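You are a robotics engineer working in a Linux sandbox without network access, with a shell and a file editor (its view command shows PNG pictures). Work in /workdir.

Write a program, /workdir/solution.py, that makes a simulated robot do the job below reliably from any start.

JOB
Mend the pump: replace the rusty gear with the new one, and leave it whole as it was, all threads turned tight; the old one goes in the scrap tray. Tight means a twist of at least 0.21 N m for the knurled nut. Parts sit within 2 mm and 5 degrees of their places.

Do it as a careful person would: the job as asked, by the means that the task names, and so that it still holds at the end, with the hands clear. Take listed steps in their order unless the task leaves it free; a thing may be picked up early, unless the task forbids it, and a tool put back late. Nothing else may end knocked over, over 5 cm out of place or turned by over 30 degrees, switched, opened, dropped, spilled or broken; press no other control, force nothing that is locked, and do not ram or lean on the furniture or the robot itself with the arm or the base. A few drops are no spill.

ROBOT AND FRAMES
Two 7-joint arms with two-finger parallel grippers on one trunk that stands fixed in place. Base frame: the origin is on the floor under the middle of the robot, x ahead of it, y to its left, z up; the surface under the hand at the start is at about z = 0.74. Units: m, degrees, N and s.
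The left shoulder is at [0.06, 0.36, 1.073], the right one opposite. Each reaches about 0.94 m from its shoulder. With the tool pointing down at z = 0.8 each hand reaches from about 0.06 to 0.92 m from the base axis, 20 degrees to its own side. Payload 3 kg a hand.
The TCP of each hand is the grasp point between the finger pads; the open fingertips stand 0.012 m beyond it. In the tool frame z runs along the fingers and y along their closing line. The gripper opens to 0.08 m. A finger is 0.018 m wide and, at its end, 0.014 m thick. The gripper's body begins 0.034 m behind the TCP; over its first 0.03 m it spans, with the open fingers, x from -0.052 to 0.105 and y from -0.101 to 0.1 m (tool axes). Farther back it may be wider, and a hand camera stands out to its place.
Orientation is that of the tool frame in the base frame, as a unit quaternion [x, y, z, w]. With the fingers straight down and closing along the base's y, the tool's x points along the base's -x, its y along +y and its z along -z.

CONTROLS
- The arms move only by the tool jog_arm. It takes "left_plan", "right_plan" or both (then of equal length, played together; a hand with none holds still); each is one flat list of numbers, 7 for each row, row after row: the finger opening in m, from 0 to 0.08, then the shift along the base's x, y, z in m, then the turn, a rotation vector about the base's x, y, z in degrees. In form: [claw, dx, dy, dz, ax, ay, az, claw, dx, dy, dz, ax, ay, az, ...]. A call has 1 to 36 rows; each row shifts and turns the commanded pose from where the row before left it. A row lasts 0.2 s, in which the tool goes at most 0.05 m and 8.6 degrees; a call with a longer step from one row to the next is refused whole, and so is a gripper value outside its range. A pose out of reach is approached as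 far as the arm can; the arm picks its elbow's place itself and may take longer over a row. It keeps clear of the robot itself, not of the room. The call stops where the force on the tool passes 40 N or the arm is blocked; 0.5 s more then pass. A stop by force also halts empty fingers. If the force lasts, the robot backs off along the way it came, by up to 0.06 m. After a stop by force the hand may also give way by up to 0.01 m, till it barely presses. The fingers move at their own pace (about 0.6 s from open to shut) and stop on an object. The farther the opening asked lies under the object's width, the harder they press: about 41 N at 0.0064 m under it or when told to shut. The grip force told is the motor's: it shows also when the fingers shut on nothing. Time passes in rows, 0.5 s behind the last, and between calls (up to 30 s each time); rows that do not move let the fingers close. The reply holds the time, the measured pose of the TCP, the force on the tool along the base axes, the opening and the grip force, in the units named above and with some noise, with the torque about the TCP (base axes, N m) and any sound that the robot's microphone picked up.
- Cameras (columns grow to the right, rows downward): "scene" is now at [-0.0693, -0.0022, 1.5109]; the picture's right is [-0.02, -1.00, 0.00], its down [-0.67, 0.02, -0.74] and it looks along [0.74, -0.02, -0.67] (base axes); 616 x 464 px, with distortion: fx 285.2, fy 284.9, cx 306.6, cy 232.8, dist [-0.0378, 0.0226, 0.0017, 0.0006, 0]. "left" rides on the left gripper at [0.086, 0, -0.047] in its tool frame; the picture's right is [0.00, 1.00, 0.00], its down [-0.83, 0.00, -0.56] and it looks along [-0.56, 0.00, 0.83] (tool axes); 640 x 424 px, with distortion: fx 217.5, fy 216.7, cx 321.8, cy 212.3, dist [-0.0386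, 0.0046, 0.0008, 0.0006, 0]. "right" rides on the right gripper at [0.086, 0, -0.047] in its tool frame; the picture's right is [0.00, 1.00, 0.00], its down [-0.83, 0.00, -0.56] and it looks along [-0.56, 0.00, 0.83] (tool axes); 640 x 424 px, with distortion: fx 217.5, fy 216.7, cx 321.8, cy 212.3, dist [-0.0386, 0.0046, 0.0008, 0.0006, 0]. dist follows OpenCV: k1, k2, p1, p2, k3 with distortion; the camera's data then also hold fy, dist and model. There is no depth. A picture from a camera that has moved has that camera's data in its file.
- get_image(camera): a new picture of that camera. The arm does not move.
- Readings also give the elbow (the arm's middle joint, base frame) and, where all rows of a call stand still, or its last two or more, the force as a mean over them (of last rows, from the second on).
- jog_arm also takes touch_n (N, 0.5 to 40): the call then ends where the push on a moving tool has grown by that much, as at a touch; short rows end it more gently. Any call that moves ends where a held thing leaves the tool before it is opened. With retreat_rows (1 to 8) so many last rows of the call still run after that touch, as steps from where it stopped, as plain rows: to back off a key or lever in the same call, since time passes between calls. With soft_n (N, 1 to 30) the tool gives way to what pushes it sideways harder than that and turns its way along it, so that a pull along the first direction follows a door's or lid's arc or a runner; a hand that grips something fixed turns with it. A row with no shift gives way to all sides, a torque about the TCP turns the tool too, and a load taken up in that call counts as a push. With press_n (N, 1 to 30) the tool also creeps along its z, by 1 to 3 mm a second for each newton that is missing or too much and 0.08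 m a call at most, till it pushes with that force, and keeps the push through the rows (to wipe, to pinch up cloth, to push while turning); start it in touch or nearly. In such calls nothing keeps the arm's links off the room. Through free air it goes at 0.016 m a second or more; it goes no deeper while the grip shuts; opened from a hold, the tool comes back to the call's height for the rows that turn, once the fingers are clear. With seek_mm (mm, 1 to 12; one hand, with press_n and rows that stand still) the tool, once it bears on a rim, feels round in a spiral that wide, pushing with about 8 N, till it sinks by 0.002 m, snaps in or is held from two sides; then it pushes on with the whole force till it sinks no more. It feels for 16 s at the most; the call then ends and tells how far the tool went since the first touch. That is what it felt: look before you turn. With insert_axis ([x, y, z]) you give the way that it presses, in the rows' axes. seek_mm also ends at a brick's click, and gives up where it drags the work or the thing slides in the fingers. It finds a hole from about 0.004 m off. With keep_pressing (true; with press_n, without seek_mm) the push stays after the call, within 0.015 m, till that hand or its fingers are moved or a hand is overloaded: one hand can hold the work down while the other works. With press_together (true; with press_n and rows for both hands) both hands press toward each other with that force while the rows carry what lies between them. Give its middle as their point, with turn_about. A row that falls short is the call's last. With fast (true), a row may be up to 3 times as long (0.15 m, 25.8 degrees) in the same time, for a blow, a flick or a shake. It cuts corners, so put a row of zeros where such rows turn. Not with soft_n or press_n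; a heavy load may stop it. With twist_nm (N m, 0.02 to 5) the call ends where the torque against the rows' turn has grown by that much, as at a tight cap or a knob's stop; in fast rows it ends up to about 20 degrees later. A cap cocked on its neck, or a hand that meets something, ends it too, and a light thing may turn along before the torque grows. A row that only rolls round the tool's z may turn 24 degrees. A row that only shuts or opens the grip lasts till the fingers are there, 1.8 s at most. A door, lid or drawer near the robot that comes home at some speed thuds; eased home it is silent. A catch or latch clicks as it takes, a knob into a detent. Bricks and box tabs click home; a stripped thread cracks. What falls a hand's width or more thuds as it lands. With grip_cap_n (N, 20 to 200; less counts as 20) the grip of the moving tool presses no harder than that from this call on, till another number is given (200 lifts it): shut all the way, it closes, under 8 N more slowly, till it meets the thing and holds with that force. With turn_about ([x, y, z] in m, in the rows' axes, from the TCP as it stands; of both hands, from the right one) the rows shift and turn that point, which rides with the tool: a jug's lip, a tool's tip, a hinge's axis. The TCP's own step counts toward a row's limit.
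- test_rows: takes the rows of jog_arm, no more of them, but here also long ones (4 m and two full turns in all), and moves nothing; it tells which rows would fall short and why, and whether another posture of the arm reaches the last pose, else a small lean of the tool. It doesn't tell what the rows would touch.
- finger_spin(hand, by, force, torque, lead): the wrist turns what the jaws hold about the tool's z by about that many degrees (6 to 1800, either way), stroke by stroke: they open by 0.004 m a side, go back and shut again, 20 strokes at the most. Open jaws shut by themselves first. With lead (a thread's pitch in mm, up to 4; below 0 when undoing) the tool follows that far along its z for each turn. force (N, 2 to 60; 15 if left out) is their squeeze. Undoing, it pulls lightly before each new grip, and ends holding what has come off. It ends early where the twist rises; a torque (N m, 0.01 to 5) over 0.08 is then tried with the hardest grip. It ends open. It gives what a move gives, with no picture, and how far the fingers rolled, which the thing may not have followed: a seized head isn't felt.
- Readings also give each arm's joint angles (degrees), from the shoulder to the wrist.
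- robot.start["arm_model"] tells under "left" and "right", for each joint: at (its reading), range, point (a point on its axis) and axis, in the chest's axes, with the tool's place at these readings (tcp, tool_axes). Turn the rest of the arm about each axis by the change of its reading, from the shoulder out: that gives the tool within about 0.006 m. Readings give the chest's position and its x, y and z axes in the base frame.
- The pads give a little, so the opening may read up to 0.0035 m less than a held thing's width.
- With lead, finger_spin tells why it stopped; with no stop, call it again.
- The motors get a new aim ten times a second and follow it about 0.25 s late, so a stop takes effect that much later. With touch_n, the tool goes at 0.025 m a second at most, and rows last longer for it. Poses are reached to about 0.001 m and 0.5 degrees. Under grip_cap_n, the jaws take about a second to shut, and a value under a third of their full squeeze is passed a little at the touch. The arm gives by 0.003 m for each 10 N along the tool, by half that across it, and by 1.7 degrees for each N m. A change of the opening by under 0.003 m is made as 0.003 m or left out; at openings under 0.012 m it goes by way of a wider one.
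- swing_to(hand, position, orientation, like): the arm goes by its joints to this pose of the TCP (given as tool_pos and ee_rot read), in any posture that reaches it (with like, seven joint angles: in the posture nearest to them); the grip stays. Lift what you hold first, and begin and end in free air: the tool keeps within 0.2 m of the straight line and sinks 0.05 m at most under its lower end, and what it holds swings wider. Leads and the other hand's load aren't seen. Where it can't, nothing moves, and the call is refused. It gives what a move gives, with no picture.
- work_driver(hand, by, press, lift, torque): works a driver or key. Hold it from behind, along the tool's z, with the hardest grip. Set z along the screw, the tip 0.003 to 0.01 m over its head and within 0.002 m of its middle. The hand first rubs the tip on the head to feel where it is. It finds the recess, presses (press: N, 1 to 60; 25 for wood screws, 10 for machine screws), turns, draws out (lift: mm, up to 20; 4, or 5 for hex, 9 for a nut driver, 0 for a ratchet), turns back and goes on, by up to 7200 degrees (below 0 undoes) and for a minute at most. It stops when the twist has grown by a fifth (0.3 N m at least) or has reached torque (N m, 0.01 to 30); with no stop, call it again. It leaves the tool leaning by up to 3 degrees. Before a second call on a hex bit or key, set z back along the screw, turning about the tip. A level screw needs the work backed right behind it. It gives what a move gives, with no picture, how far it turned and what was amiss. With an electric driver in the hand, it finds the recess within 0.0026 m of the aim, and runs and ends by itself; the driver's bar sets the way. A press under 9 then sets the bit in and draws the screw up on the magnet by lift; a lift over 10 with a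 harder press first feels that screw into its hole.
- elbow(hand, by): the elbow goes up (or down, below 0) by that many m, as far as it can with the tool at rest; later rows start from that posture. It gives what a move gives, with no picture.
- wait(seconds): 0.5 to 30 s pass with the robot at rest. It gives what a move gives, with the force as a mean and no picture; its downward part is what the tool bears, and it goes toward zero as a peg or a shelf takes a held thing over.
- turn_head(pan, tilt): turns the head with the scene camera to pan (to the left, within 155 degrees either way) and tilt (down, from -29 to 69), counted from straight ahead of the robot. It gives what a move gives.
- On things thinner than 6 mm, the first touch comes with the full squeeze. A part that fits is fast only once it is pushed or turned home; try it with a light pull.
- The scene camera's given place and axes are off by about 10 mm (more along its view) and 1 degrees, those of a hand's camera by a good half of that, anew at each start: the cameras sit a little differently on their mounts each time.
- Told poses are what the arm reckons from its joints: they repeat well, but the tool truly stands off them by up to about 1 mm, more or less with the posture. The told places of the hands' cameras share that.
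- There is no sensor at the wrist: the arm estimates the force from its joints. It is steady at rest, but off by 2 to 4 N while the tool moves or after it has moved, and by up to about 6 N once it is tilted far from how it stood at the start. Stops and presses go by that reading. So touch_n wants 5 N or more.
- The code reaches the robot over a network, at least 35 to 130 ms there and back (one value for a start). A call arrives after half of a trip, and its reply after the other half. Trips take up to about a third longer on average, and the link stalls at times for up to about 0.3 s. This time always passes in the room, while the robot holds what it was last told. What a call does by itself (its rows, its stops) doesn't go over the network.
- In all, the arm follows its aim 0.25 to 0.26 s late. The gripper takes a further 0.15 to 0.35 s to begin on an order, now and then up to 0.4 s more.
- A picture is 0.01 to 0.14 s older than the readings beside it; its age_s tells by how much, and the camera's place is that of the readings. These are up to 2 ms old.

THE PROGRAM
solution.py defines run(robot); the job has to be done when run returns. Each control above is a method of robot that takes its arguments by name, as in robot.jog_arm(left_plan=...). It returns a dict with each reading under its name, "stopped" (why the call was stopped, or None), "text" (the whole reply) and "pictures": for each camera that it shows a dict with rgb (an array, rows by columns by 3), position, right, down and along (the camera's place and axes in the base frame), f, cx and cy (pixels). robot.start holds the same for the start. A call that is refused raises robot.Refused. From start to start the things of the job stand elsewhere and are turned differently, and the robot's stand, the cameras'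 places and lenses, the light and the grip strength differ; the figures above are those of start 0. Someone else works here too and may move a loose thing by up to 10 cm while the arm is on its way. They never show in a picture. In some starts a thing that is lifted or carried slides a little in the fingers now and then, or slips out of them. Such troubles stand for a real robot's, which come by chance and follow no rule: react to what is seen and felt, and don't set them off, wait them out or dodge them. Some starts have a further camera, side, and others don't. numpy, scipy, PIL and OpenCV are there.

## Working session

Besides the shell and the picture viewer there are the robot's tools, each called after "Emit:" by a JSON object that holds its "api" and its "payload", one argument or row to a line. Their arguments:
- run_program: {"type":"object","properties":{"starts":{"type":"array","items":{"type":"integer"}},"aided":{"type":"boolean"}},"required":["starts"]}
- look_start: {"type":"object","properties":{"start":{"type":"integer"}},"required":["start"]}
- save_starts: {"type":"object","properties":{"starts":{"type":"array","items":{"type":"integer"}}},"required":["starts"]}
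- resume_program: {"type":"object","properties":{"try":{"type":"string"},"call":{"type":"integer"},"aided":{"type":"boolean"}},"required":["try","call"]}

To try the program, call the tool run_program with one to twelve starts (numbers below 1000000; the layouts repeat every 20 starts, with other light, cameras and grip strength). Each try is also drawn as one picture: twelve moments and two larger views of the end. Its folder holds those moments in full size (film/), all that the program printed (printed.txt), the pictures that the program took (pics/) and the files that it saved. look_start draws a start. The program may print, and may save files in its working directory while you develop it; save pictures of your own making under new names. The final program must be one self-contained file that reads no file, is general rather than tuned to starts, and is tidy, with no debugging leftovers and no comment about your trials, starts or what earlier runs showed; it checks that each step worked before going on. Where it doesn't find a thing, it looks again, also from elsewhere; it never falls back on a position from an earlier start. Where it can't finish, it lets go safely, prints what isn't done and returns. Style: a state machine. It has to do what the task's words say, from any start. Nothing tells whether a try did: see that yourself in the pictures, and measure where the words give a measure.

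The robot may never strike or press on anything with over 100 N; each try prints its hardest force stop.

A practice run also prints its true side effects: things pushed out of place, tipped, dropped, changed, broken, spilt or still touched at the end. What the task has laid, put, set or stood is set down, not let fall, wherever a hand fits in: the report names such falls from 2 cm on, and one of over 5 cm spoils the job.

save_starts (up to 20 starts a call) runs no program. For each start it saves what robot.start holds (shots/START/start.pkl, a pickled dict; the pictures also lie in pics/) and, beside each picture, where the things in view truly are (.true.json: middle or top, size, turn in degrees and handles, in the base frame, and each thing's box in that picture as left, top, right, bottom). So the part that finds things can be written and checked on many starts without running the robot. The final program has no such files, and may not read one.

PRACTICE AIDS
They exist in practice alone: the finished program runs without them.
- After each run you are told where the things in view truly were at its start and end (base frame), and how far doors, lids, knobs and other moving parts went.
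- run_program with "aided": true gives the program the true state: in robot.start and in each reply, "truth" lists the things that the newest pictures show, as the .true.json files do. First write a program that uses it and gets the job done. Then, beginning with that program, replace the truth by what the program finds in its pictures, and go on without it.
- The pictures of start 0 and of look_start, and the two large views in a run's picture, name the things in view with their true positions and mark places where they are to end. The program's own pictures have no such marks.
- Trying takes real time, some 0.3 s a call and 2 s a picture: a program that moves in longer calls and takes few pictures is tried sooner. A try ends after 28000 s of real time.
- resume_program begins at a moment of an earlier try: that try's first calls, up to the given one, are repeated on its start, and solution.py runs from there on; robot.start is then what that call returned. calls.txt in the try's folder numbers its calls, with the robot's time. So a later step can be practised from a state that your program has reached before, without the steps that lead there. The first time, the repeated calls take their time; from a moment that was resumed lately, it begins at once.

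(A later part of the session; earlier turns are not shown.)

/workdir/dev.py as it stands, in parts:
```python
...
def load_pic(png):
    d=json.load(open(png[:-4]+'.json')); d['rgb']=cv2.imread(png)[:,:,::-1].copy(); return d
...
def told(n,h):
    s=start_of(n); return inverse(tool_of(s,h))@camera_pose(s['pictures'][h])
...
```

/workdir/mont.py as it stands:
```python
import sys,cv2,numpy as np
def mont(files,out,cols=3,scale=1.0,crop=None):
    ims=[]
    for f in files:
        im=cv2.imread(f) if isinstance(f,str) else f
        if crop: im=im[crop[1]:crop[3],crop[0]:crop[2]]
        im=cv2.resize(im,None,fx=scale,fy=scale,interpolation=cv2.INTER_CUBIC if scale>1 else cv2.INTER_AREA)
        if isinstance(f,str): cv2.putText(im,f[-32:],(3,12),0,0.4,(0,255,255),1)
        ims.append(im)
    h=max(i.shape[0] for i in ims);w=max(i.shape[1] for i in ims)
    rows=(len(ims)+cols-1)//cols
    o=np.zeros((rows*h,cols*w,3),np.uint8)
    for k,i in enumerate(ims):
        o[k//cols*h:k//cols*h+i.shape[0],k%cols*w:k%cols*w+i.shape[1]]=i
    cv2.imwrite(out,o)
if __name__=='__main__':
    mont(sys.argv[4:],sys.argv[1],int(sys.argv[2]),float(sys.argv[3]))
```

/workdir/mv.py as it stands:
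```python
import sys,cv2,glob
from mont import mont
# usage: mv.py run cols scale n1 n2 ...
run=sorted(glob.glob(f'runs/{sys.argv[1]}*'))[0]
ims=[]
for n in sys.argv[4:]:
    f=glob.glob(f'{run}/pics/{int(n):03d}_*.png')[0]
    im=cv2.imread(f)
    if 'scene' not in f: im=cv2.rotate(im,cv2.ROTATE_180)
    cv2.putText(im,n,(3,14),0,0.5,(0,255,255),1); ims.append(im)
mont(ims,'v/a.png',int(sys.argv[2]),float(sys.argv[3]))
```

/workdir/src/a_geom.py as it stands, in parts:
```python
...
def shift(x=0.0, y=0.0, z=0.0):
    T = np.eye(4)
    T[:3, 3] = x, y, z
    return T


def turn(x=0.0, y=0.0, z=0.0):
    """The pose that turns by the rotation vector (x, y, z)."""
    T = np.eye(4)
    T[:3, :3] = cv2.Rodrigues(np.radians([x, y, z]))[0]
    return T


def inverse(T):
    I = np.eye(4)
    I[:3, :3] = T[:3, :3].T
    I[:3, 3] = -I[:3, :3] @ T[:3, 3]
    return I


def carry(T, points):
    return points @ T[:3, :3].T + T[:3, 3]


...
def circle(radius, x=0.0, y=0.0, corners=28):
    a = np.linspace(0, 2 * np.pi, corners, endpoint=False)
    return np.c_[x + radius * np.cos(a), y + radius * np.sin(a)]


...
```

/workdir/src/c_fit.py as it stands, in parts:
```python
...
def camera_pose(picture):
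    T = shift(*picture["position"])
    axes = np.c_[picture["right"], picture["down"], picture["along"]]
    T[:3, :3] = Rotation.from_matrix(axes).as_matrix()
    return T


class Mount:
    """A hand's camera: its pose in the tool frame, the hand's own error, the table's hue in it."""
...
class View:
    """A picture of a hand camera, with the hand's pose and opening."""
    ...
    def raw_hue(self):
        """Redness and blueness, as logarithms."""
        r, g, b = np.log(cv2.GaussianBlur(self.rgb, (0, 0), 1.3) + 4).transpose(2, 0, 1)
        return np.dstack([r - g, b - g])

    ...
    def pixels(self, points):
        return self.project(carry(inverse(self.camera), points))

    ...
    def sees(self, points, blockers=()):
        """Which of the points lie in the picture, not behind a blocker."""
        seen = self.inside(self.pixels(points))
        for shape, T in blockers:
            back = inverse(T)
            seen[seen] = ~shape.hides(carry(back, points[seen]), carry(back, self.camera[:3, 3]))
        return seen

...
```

View /workdir/v/a.png

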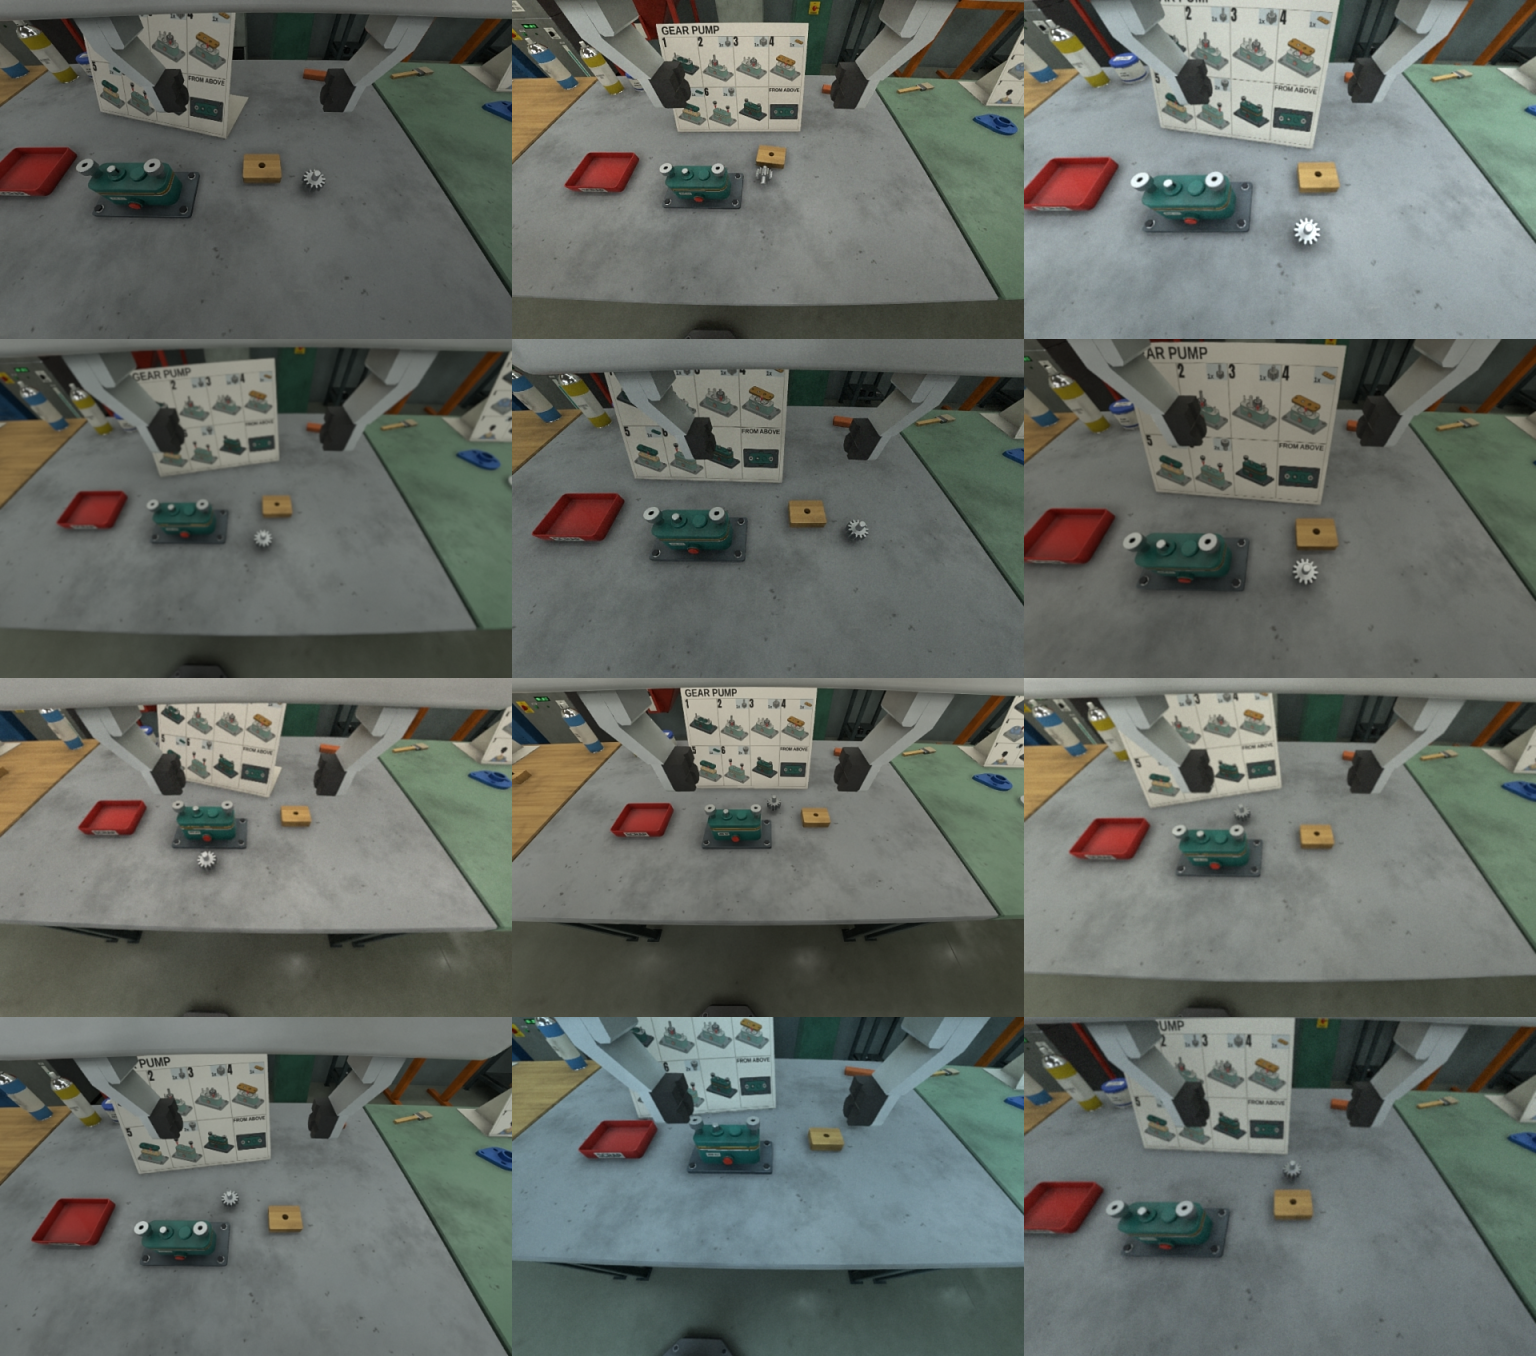

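```bash
cd /workdir && for r in 004 009; do echo "== $r"; sed -n '/^def run/,$p' runs/${r}_start2/solution.py | head -70; done; grep -v '^ *\*' runs/009_start2/printed.txt | cut -c1-250 | head -50
```

```text
== 004
def run(robot):
    a=Arm(robot,'right'); b=Arm(robot,'left')
    c=np.array([0.63,-0.1,0.813])
    a.claw=0.0
    b.go([0.55,0.25,1.0],ori(-90,20)); b.go([0.5,0.35,1.05],ori(0,0))
    a.go(a.pos+[0,0,0.04]); a.show('up')
    a.go([0.50,-0.22,0.89],ori(0,0)); a.show('over'); r=a.pic(); print(things(r,'knurled nut'))
    a.go([0.50,-0.22,0.78]); a.go([0.50,-0.22,0.76],step=0.003,touch_n=5); a.show('down')
    a.grip(0.045); a.go(a.pos+[0,0,0.12]); r=a.pic(); print(things(r,'knurled nut'))
    n=c+[0,0.058,0]
    a.go([n[0],n[1],0.90],ori(0,0),claw=0.040); a.show('above')
    a.go([n[0],n[1],0.845],ori(0,0),step=0.02); a.show('at')
    for i in range(4):
        a.last=robot.finger_spin(hand='right',by=-1800,force=20,torque=1.0,lead=-1.25); a.show('spin')
        if a.last['right_gripper_force']>3: break
    a.claw=0
    a.go(a.pos+[0,0,0.04]); a.show('up')
    a.go([0.50,0.02,0.89],ori(0,0)); a.show('over'); r=a.pic(); print(things(r,'knurled nut'))
    a.go([0.50,0.02,0.78]); a.go([0.50,0.02,0.76],step=0.003,touch_n=5); a.show('down')
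    a.grip(0.045); a.go(a.pos+[0,0,0.12]); r=a.pic(); print(things(r,'knurled nut'))
    a.go([c[0],c[1],0.90],ori(0,0),claw=0.08); a.pic()
    a.go([c[0],c[1],0.90],ori(-90,0),claw=0.08); a.pic()
    a.go([c[0],c[1],0.8155],step=0.02); a.show('cover'); a.pic()
    a.grip(0.0,grip_cap_n=50); a.show('grip'); a.pic()
    a.go(a.pos+[0,0,0.05],step=0.005); a.show('lift'); r=a.pic(); print(things(r,'pump cover'),things(r,'wear plate'))
== 009
def run(robot):
    a=Arm(robot,'right'); b=Arm(robot,'left')
    a.go(a.pos+[0,0,0.03]);
    a.go([0.501,-0.22,0.89],200); at(a,[0.501,-0.22,0.78],200); a.go([0.501,-0.22,0.76],200,step=0.003,touch_n=5); a.grip(0.045); a.go(a.pos+[0,0,0.1])
    a.go([0.499,-0.1,0.88],92,claw=0.08); at(a,[0.499,-0.1,0.7535],92); a.grip(0); a.show('grip')
    a.go(a.pos+[0,0,0.12]); a.go([0.63,-0.1,0.87],90); at(a,[0.63,-0.1,0.857],90); tell(a.pic(),'cover')
    a.go([0.63,-0.1,0.81],90,step=0.004,touch_n=6); a.show('cover'); a.grip(0.08); a.go(a.pos+[0,0,0.08]); tell(a.pic(),'cover')
    a.go([0.501,-0.22,0.88],200,claw=0.045); at(a,[0.501,-0.22,0.768],200); a.grip(0); a.show('grip')
    a.go(a.pos+[0,0,0.12]); a.go([0.63,-0.158,0.88],240); at(a,[0.63,-0.158,0.862],240); tell(a.pic(),'nut')
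    a.go([0.63,-0.158,0.845],240,step=0.003,touch_n=5); a.show('nut'); tell(a.pic(),'nut')
    z=a.pos[2]-0.001
    for k in range(8):
        z-=0.00125*336/360
        a.go([0.63,-0.158,z],240-336,turn=24,twist_nm=0.25); a.show('turn'); tell(a.pic(),'nut')
        if a.last['stopped']: break
        if k==0: z+=0.001
        a.grip(0.036); a.go([0.63,-0.158,z],240,turn=24); a.show('back'); a.grip(0); a.show('grip')
[grip] t=589.1 p=[0.4985, -0.0995, 0.754] yaw=91.6 lean=[ 0.  -0.2] F=[1.2, -0.5, 0.1] T=[-0.04, -0.02, 0.1] gap=0.0 gf=30.3
      stops so far: 1, the hardest at 46 N
[cover] t=595.6 p=[0.6305, -0.1006, 0.8369] yaw=90.2 lean=[-0.1 -0.1] F=[0.8, -1.0, 0.9] T=[0.1, -0.09, 0.03] gap=0.0 gf=30.3
      stops so far: 1, the hardest at 46 N | stopped in row 7 (right hand): the force on the tool changed by as much as was asked; the commanded pose now lies on the row's line, as far along as the tool got
[grip] t=605.4 p=[0.5014, -0.2205, 0.768] yaw=200.3 lean=[-0.   0.1] F=[1.0, 0.5, -1.3] T=[-0.13, 0.0, 0.09] gap=0.0 gf=28.8
      stops so far: 1, the hardest at 46 N
[nut] t=611.2 p=[0.6299, -0.1586, 0.8682] yaw=239.7 lean=[-0.1 -0.1] F=[-0.2, -2.0, 0.9] T=[0.15, 0.02, 0.04] gap=0.0 gf=0.2
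      stops so far: 2, the hardest at 68 N | stopped in row 2 (right hand): the force on the tool changed by as much as was asked; the commanded pose now lies on the row's line, as far along as the tool got
[turn] t=615.5 p=[0.6299, -0.1589, 0.8674] yaw=-96.3 lean=[ 0.2 -0. ] F=[-0.1, -0.4, 5.2] T=[-0.14, 0.19, 0.17] gap=0.0005 gf=1.9
      stops so far: 2, the hardest at 68 N
[back] t=620.8 p=[0.6305, -0.1564, 0.8647] yaw=241.3 lean=[0.1 0.3] F=[0.1, -1.1, -0.2] T=[0.03, -0.07, -0.05] gap=0.0361 gf=0.1
      stops so far: 2, the hardest at 68 N
[grip] t=622.2 p=[0.6301, -0.1565, 0.8655] yaw=240.5 lean=[0.1 0.3] F=[-1.1, -0.2, 0.1] T=[0.09, -0.05, 0.04] gap=0.0271 gf=39.0
      stops so far: 2, the hardest at 68 N
[turn] t=626.7 p=[0.6299, -0.1571, 0.8644] yaw=-96.1 lean=[-0.2  0. ] F=[0.9, 3.5, -0.1] T=[-0.04, -0.05, 0.04] gap=0.0269 gf=39.0
      stops so far: 2, the hardest at 68 N
[back] t=631.9 p=[0.6306, -0.1583, 0.8663] yaw=240.5 lean=[-0.  -0.2] F=[1.4, 1.2, -0.7] T=[-0.15, 0.15, 0.02] gap=0.0361 gf=0.0
      stops so far: 2, the hardest at 68 N
[grip] t=633.2 p=[0.6305, -0.1585, 0.866] yaw=240.2 lean=[0. 0.] F=[1.5, 0.7, -0.8] T=[-0.05, 0.0, -0.05] gap=0.0 gf=30.9
      stops so far: 2, the hardest at 68 N
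[turn] t=638.8 p=[0.6305, -0.1586, 0.8658] yaw=-96.7 lean=[ 0.1 -0.1] F=[0.5, -1.0, 4.2] T=[-0.1, 0.09, 0.11] gap=0.0 gf=30.2
      stops so far: 2, the hardest at 68 N
[back] t=643.8 p=[0.6304, -0.1575, 0.8644] yaw=240.1 lean=[-0.3  0.3] F=[-0.1, 0.2, -0.4] T=[-0.08, -0.1, 0.06] gap=0.0361 gf=0.2
      stops so far: 2, the hardest at 68 N
[grip] t=645.0 p=[0.6303, -0.157, 0.8657] yaw=240.1 lean=[-0.2  0.3] F=[-1.6, 0.2, 2.6] T=[-0.02, -0.03, 0.07] gap=0.0 gf=30.7
      stops so far: 2, the hardest at 68 N
[turn] t=648.8 p=[0.6302, -0.1596, 0.8649] yaw=-96.6 lean=[-0.  -0.2] F=[-0.5, -1.2, 4.4] T=[-0.24, 0.17, 0.25] gap=0.0 gf=30.0
      stops so far: 2, the hardest at 68 N
[back] t=654.5 p=[0.6306, -0.1572, 0.8618] yaw=240.6 lean=[ 0.1 -0.5] F=[1.0, -0.8, -0.7] T=[-0.03, 0.06, 0.07] gap=0.0361 gf=0.0
      stops so far: 2, the hardest at 68 N
[grip] t=655.7 p=[0.6301, -0.1565, 0.8621] yaw=240.5 lean=[ 0.1 -0.4] F=[-0.2, 0.3, -0.7] T=[0.05, 0.13, 0.04] gap=0.0267 gf=39.1
      stops so far: 2, the hardest at 68 N
[turn] t=660.2 p=[0.63, -0.1567, 0.8609] yaw=-96.1 lean=[0.  0.2] F=[2.5, 3.3, -0.2] T=[0.27, 0.07, 0.1] gap=0.0267 gf=39.4
      stops so far: 2, the hardest at 68 N
[back] t=665.6 p=[0.6305, -0.1607, 0.8632] yaw=240.7 lean=[-0.2  0. ] F=[1.3, -0.3, 0.6] T=[0.04, 0.01, 0.03] gap=0.0366 gf=0.1
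      stops so far: 2, the hardest at 68 N
[grip] t=666.8 p=[0.6307, -0.1597, 0.8634] yaw=240.5 lean=[-0.1  0.1] F=[1.2, -0.4, -0.5] T=[-0.13, 0.04, 0.0] gap=0.0 gf=30.2
      stops so far: 2, the hardest at 68 N
[turn] t=672.1 p=[0.6299, -0.159, 0.8629] yaw=-96.3 lean=[-0.  -0.2] F=[-1.1, -1.8, 3.5] T=[0.07, -0.06, 0.05] gap=0.0 gf=29.9
      stops so far: 2, the hardest at 68 N
[back] t=677.4 p=[0.6302, -0.157, 0.8603] yaw=240.5 lean=[0.1 0.3] F=[0.9, 1.0, 1.1] T=[-0.17, 0.05, 0.13] gap=0.0361 gf=0.1
      stops so far: 2, the hardest at 68 N
[grip] t=678.6 p=[0.6298, -0.1567, 0.8601] yaw=240.4 lean=[-0.   0.3] F=[-1.8, 1.4, 0.3] T=[-0.21, -0.11, 0.14] gap=0.0269 gf=39.5
      stops so far: 2, the hardest at 68 N
[turn] t=682.2 p=[0.63, -0.1571, 0.8595] yaw=-96.3 lean=[ 0.4 -0.1] F=[-1.8, 1.4, 0.3] T=[0.04, -0.12, 0.08] gap=0.0269 gf=39.5
      stops so far: 2, the hardest at 68 N
[back] t=687.3 p=[0.6303, -0.1579, 0.8604] yaw=240.7 lean=[0.1 0.1] F=[1.4, -0.4, 0.0] T=[0.01, 0.02, 0.15] gap=0.0359 gf=0.1
      stops so far: 2, the hardest at 68 N
[grip] t=688.5 p=[0.6293, -0.1575, 0.8604] yaw=240.5 lean=[0.1 0.2] F=[-1.9, 0.5, -0.3] T=[0.11, 0.06, 0.07] gap=0.0262 gf=39.1
      stops so far: 2, the hardest at 68 N
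```

```bash
cd /workdir && for r in 003 007 008 011; do echo "== $r"; sed -n '/^def run/,$p' runs/${r}_start2/solution.py | tail -22 | cut -c1-220; done; echo; grep -v '^ *\*' runs/008_start2/printed.txt | grep -v 'hardest at [0-9]* N$' | cut -c1-260 | tail -22;  grep -v '^ *\*' runs/011_start2/printed.txt | cut -c1-260 | tail -14
```

```text
== 003
def run(robot):
    a=Arm(robot,'right'); b=Arm(robot,'left')
    c=np.array(things(robot.start,'pump cover')[0]['centre'])
    n=c+[0,-0.058,0]
    a.go([n[0],n[1],0.90],ori(0,0),claw=0.045); a.show('above')
    a.go([n[0],n[1],0.845],ori(0,0),step=0.02); a.show('at'); a.pic()
    b.go([n[0]-0.03,n[1]+0.30,0.93],ori(-90,0)); b.go([n[0],n[1]+0.22,0.86],ori(-90,40)); b.show('look'); b.pic()
    a.grip(0.0,grip_cap_n=30); a.show('grip')
    a.pic()
    for i in range(4):
        a.last=robot.finger_spin(hand='right',by=-720,force=20,torque=1.0,lead=-1.25); a.show('spin')
        r=a.pic(); b.pic(); print(things(r,'knurled nut'))
        if a.last['right_gripper_force']>3: break
== 007
def run(robot):
    a=Arm(robot,'right'); b=Arm(robot,'left')
    c=np.array([0.63,-0.1,0.813]); g=c+[0,-0.0195,0]
    for yaw,dx,dy in ((90,0,0),(84,0,0),(99,0,0),(105,0,0),(99,0.001,0),(99,0,-0.001),(99,0,0.001),(99,0.002,0),(99,0,-0.002),(99,0,0)):
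        a.go([g[0]+dx,g[1]+dy,0.848],yaw,step=0.01);a.go([g[0]+dx,g[1]+dy,0.848],yaw)
        a.go([g[0]+dx,g[1]+dy,0.803],yaw,step=0.004,touch_n=6); a.show(f'ins {yaw} {dx} {dy}'); tell(a.pic(),'w gear','e gear')
        if (yaw,dx,dy)!=(99,0,0) or a.last['time']<560: a.go(a.pos*[1,1,0]+[0,0,0.848],step=0.01)
    a.grip(0.03); a.go(a.pos+[0,0,0.08]); tell(a.pic(),'w gear','e gear')
== 008
def run(robot):
    a=Arm(robot,'right'); b=Arm(robot,'left')
    c=np.array([0.63,-0.1,0.813]); g=c+[0,-0.0195,0]
    at(a,[g[0],g[1],0.848],84,step=0.01)
    a.go([g[0],g[1],0.803],84,step=0.004,touch_n=6); a.show('ins')
    a.grip(0.026); a.go(a.pos+[0,0,0.08]); tell(a.pic(),'w gear','e gear')
    a.go([0.401,-0.099,0.88],90,claw=0.08); at(a,[0.401,-0.099,0.753],90); a.grip(0); a.show('grip')
    a.go(a.pos+[0,0,0.12]); a.go([0.63,-0.1,0.87],90); at(a,[0.63,-0.1,0.855],90); tell(a.pic(),'plate')
    a.go([0.63,-0.1,0.80],90,step=0.004,touch_n=6); a.show('plate'); a.grip(0.08); a.go(a.pos+[0,0,0.08]); tell(a.pic(),'plate')
    a.go([0.501,-0.1,0.88],90,claw=0.08); at(a,[0.501,-0.1,0.7535],90); a.grip(0); a.show('grip')
    a.go(a.pos+[0,0,0.12]); a.go([0.63,-0.1,0.87],90); at(a,[0.63,-0.1,0.857],90); tell(a.pic(),'cover')
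    a.go([0.63,-0.1,0.81],90,step=0.004,touch_n=6); a.show('cover'); a.grip(0.08); a.go(a.pos+[0,0,0.08]); tell(a.pic(),'cover')
    a.go([0.501,-0.22,0.88],200,claw=0.045); at(a,[0.501,-0.22,0.768],200); a.grip(0); a.show('grip')
    a.go(a.pos+[0,0,0.12]); a.go([0.63,-0.158,0.88],240); at(a,[0.63,-0.158,0.862],240); tell(a.pic(),'nut')
    a.go([0.63,-0.158,0.845],240,step=0.003,touch_n=5); a.show('nut'); tell(a.pic(),'nut')
== 011
def run(robot):
    a=Arm(robot,'right')
    c=np.array(things(robot.start,'pump cover')[0]['centre'])
    n=c+[0,-0.058,0]
    def nut(): return min(things(a.pic(),'knurled nut'),key=lambda t:t['centre'][1])['yaw']
    def rep(tag,pic=True):
        l=a.last
        m=re.search(r'row (\d+)',l['stopped'] or '')
        print(tag,f"yaw {a.yaw:.1f} Tz {l['right_wrist_torque'][2]} gf {l['right_gripper_force']}",nut() if pic else '', 'row '+m.group(1) if m else l['stopped'])
    a.go([n[0],n[1],0.90],100,claw=0.04)
    for thr in (0.05,0.1,0.15,0.2):
        a.go([n[0],n[1],0.90],100); a.jog([[0.04,0,0,0,0,0,-2]]*20,twist_nm=thr); rep(f'air {thr}',False)
    for z,thrs,sp in ((0.842,(0.1,0.2,0.3,0.4,0.5,0.7),2),(0.842,(0.3,0.5,0.7),6),(0.851,(0.3,0.4,0.5),2)):
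      for thr in thrs:
        a.grip(0.04); at(a,[n[0],n[1],z],100); a.grip(0)
        a.go(None,100+(-70-nut())+4,turn=3); a.jog([[0,0,0,0,0,0,-2]]*2); rep('  from')
        a.jog([[0,0,0,0,0,0,-sp]]*(36 if sp==2 else 20),twist_nm=thr); rep(f'z {z} sp {sp} thr {thr}')

[ins] t=523.3 p=[0.6298, -0.1189, 0.8082] yaw=83.8 lean=[0.1 0.1] F=[1.3, 0.6, -0.4] T=[0.01, -0.06, 0.1] gap=0.0136 gf=38.9
      stopped in row 12 (right hand): the force on the tool changed by as much as was asked; the commanded pose now lies on the row's line, as far along as the tool got
[grip] t=531.2 p=[0.4008, -0.0991, 0.7528] yaw=89.8 lean=[-0.2  0.3] F=[1.0, -1.3, 0.3] T=[-0.08, 0.03, 0.1] gap=0.0575 gf=38.8
[plate] t=541.0 p=[0.6298, -0.0995, 0.8074] yaw=89.8 lean=[0.  0.2] F=[-0.1, 0.2, -2.1] T=[-0.16, -0.08, 0.01] gap=0.0575 gf=39.1
      stopped in row 14 (right hand): the force on the tool changed by as much as was asked; the commanded pose now lies on the row's line, as far along as the tool got
[grip] t=549.3 p=[0.501, -0.1007, 0.7537] yaw=90.4 lean=[-0.2 -0. ] F=[1.9, -1.2, -1.1] T=[0.08, 0.04, 0.01] gap=0.0575 gf=39.1
[cover] t=557.0 p=[0.63, -0.0995, 0.8151] yaw=90.0 lean=[0. 0.] F=[2.4, 0.8, 1.7] T=[-0.16, 0.17, 0.14] gap=0.0 gf=26.8
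      stopped in row 12 (right hand): the force on the tool changed by as much as was asked; the commanded pose now lies on the row's line, as far along as the tool got
[grip] t=566.6 p=[0.5012, -0.2199, 0.768] yaw=199.7 lean=[0.1 0.1] F=[0.1, 1.1, 1.4] T=[-0.17, -0.04, 0.02] gap=0.0269 gf=39.1
[nut] t=573.0 p=[0.6297, -0.1572, 0.8522] yaw=240.1 lean=[0.1 0.1] F=[1.2, -2.3, 1.6] T=[0.22, 0.13, 0.13] gap=0.0271 gf=38.8
      stopped in row 5 (right hand): the force on the tool changed by as much as was asked; the commanded pose now lies on the row's line, as far along as the tool got
  from yaw 136.1 Tz 0.06 gf 39.4 -70.0 None
z 0.842 sp 2 thr 0.7 yaw 88.1 Tz -0.14 gf 39.2 -116.0 row 25
  from yaw 146.0 Tz 0.02 gf 38.8 -70.0 None
z 0.842 sp 6 thr 0.3 yaw 115.8 Tz 0.11 gf 39.1 -101.0 row 6
  from yaw 131.1 Tz 0.04 gf 39.2 -70.0 None
z 0.842 sp 6 thr 0.5 yaw 91.8 Tz -0.43 gf 39.3 -109.0 row 8
  from yaw 139.0 Tz 0.11 gf 39.2 -70.0 None
z 0.842 sp 6 thr 0.7 yaw 86.5 Tz -0.34 gf 39.1 -117.0 row 10
  from yaw 147.7 Tz 0.25 gf 39.4 -115.0 None
z 0.851 sp 2 thr 0.3 yaw 142.3 Tz 0.09 gf 39.2 -115.0 row 3
  from yaw 145.6 Tz 0.33 gf 38.9 -114.0 None
z 0.851 sp 2 thr 0.4 yaw 73.3 Tz 0.27 gf 39.1 -116.0 None
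  from yaw 146.8 Tz 0.25 gf 38.9 -115.0 None
z 0.851 sp 2 thr 0.5 yaw 74.5 Tz 0.44 gf 38.8 -116.0 None
```

```bash
cd /workdir && grep -v '^ *\*' runs/011_start2/printed.txt | grep -v from | cut -c1-100 | head -14; cat > t_hue.py <<'E'
from dev import *
np.set_printoptions(precision=2,suppress=True,linewidth=190)
_,MP=pickle.load(open('dims2.pkl','rb')); m=Mount(told(2,'right')); m.pose=MP[0]
def V(r,n,gap=0.08):
    d=load_pic(glob.glob(f'runs/{r}*/pics/{n:03d}_right.png')[0]); p=(camera_pose(d)@inverse(m.told))[:3,3]
    return View(d,m,p,gap)
P=shift(.63,-.1,.74)@turn(z=90)
def hue(v,shape,pose,bl=(),zmin=-1):
    pts=carry(pose,shape.skin[shape.skin[:,2]>zmin]); q=v.pixels(pts[v.sees(pts,[*v.hand,*bl])]).round().astype(int)
    h=v.raw_hue[q[:,1],q[:,0]]-m.grey
    return np.percentile(h,[15,50,85],axis=0).T.ravel()
v=V('005',75); ring=np.c_[np.r_[circle(.13,.63,-.1,60),circle(.15,.63,-.1,60)],np.full(120,.74)]
q=v.pixels(ring[v.sees(ring,v.hand)]).round().astype(int); m.grey=np.median(v.raw_hue[q[:,1],q[:,0]],0)
for n in (75,77): print('plate',hue(V('005',n),PLATE,P@shift(z=.054)))
for n in (92,94,96): print('rusty',hue(V('005',n),GEAR,P@shift(-.0195,0,.019),zmin=.033),'drive',hue(V('005',n),DRIVE_GEAR,P@shift(.0195,0,.019),zmin=.033),'new',hue(V('005',n),GEAR,shift(.57,-.302,.74)@turn(z=82)))
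print('cover',hue(V('008',150),COVER,shift(.501,-.1,.74)@turn(z=90)),'plate',hue(V('008',150),PLATE,shift(.401,-.099,.74)@turn(z=90)))
E
python3 t_hue.py; python3 mv.py 005 3 0.8 75 92 96
```

```text
air 0.05 yaw 98.9 Tz 0.04 gf 0.0  row 2
air 0.1 yaw 94.9 Tz 0.13 gf 0.0  row 3
air 0.15 yaw 60.3 Tz 0.05 gf 0.1  None
air 0.2 yaw 60.0 Tz 0.09 gf 0.0  None
z 0.842 sp 2 thr 0.1 yaw 98.8 Tz 0.03 gf 38.7 -90.0 row 12
z 0.842 sp 2 thr 0.2 yaw 94.1 Tz -0.18 gf 38.9 -96.0 row 15
z 0.842 sp 2 thr 0.3 yaw 102.6 Tz 0.0 gf 39.1 -93.0 row 13
z 0.842 sp 2 thr 0.4 yaw 92.6 Tz 0.03 gf 39.2 -100.0 row 17
z 0.842 sp 2 thr 0.5 yaw 92.6 Tz 0.17 gf 38.5 -106.0 row 20
z 0.842 sp 2 thr 0.7 yaw 88.1 Tz -0.14 gf 39.2 -116.0 row 25
z 0.842 sp 6 thr 0.3 yaw 115.8 Tz 0.11 gf 39.1 -101.0 row 6
z 0.842 sp 6 thr 0.5 yaw 91.8 Tz -0.43 gf 39.3 -109.0 row 8
z 0.842 sp 6 thr 0.7 yaw 86.5 Tz -0.34 gf 39.1 -117.0 row 10
z 0.851 sp 2 thr 0.3 yaw 142.3 Tz 0.09 gf 39.2 -115.0 row 3
plate [ 0.18  0.28  0.3  -0.76 -0.73 -0.22]
plate [ 0.22  0.28  0.31 -0.77 -0.75 -0.31]
rusty [ 0.25  0.36  0.4  -0.21 -0.17 -0.11] drive [-0.02  0.    0.02 -0.01  0.01  0.02] new [-0.03 -0.01  0.02 -0.01  0.    0.02]
rusty [ 0.29  0.38  0.41 -0.24 -0.2  -0.15] drive [-0.01  0.    0.01 -0.03  0.    0.02] new [-0.03 -0.02 -0.01 -0.    0.01  0.02]
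rusty [ 0.28  0.38  0.41 -0.23 -0.2  -0.15] drive [-0.01  0.01  0.01 -0.01  0.    0.01] new [-0.02 -0.    0.01 -0.01  0.    0.02]
cover [-0.7  -0.57 -0.44 -0.07 -0.06 -0.05] plate [ 0.24  0.27  0.27 -0.68 -0.65 -0.53]
```

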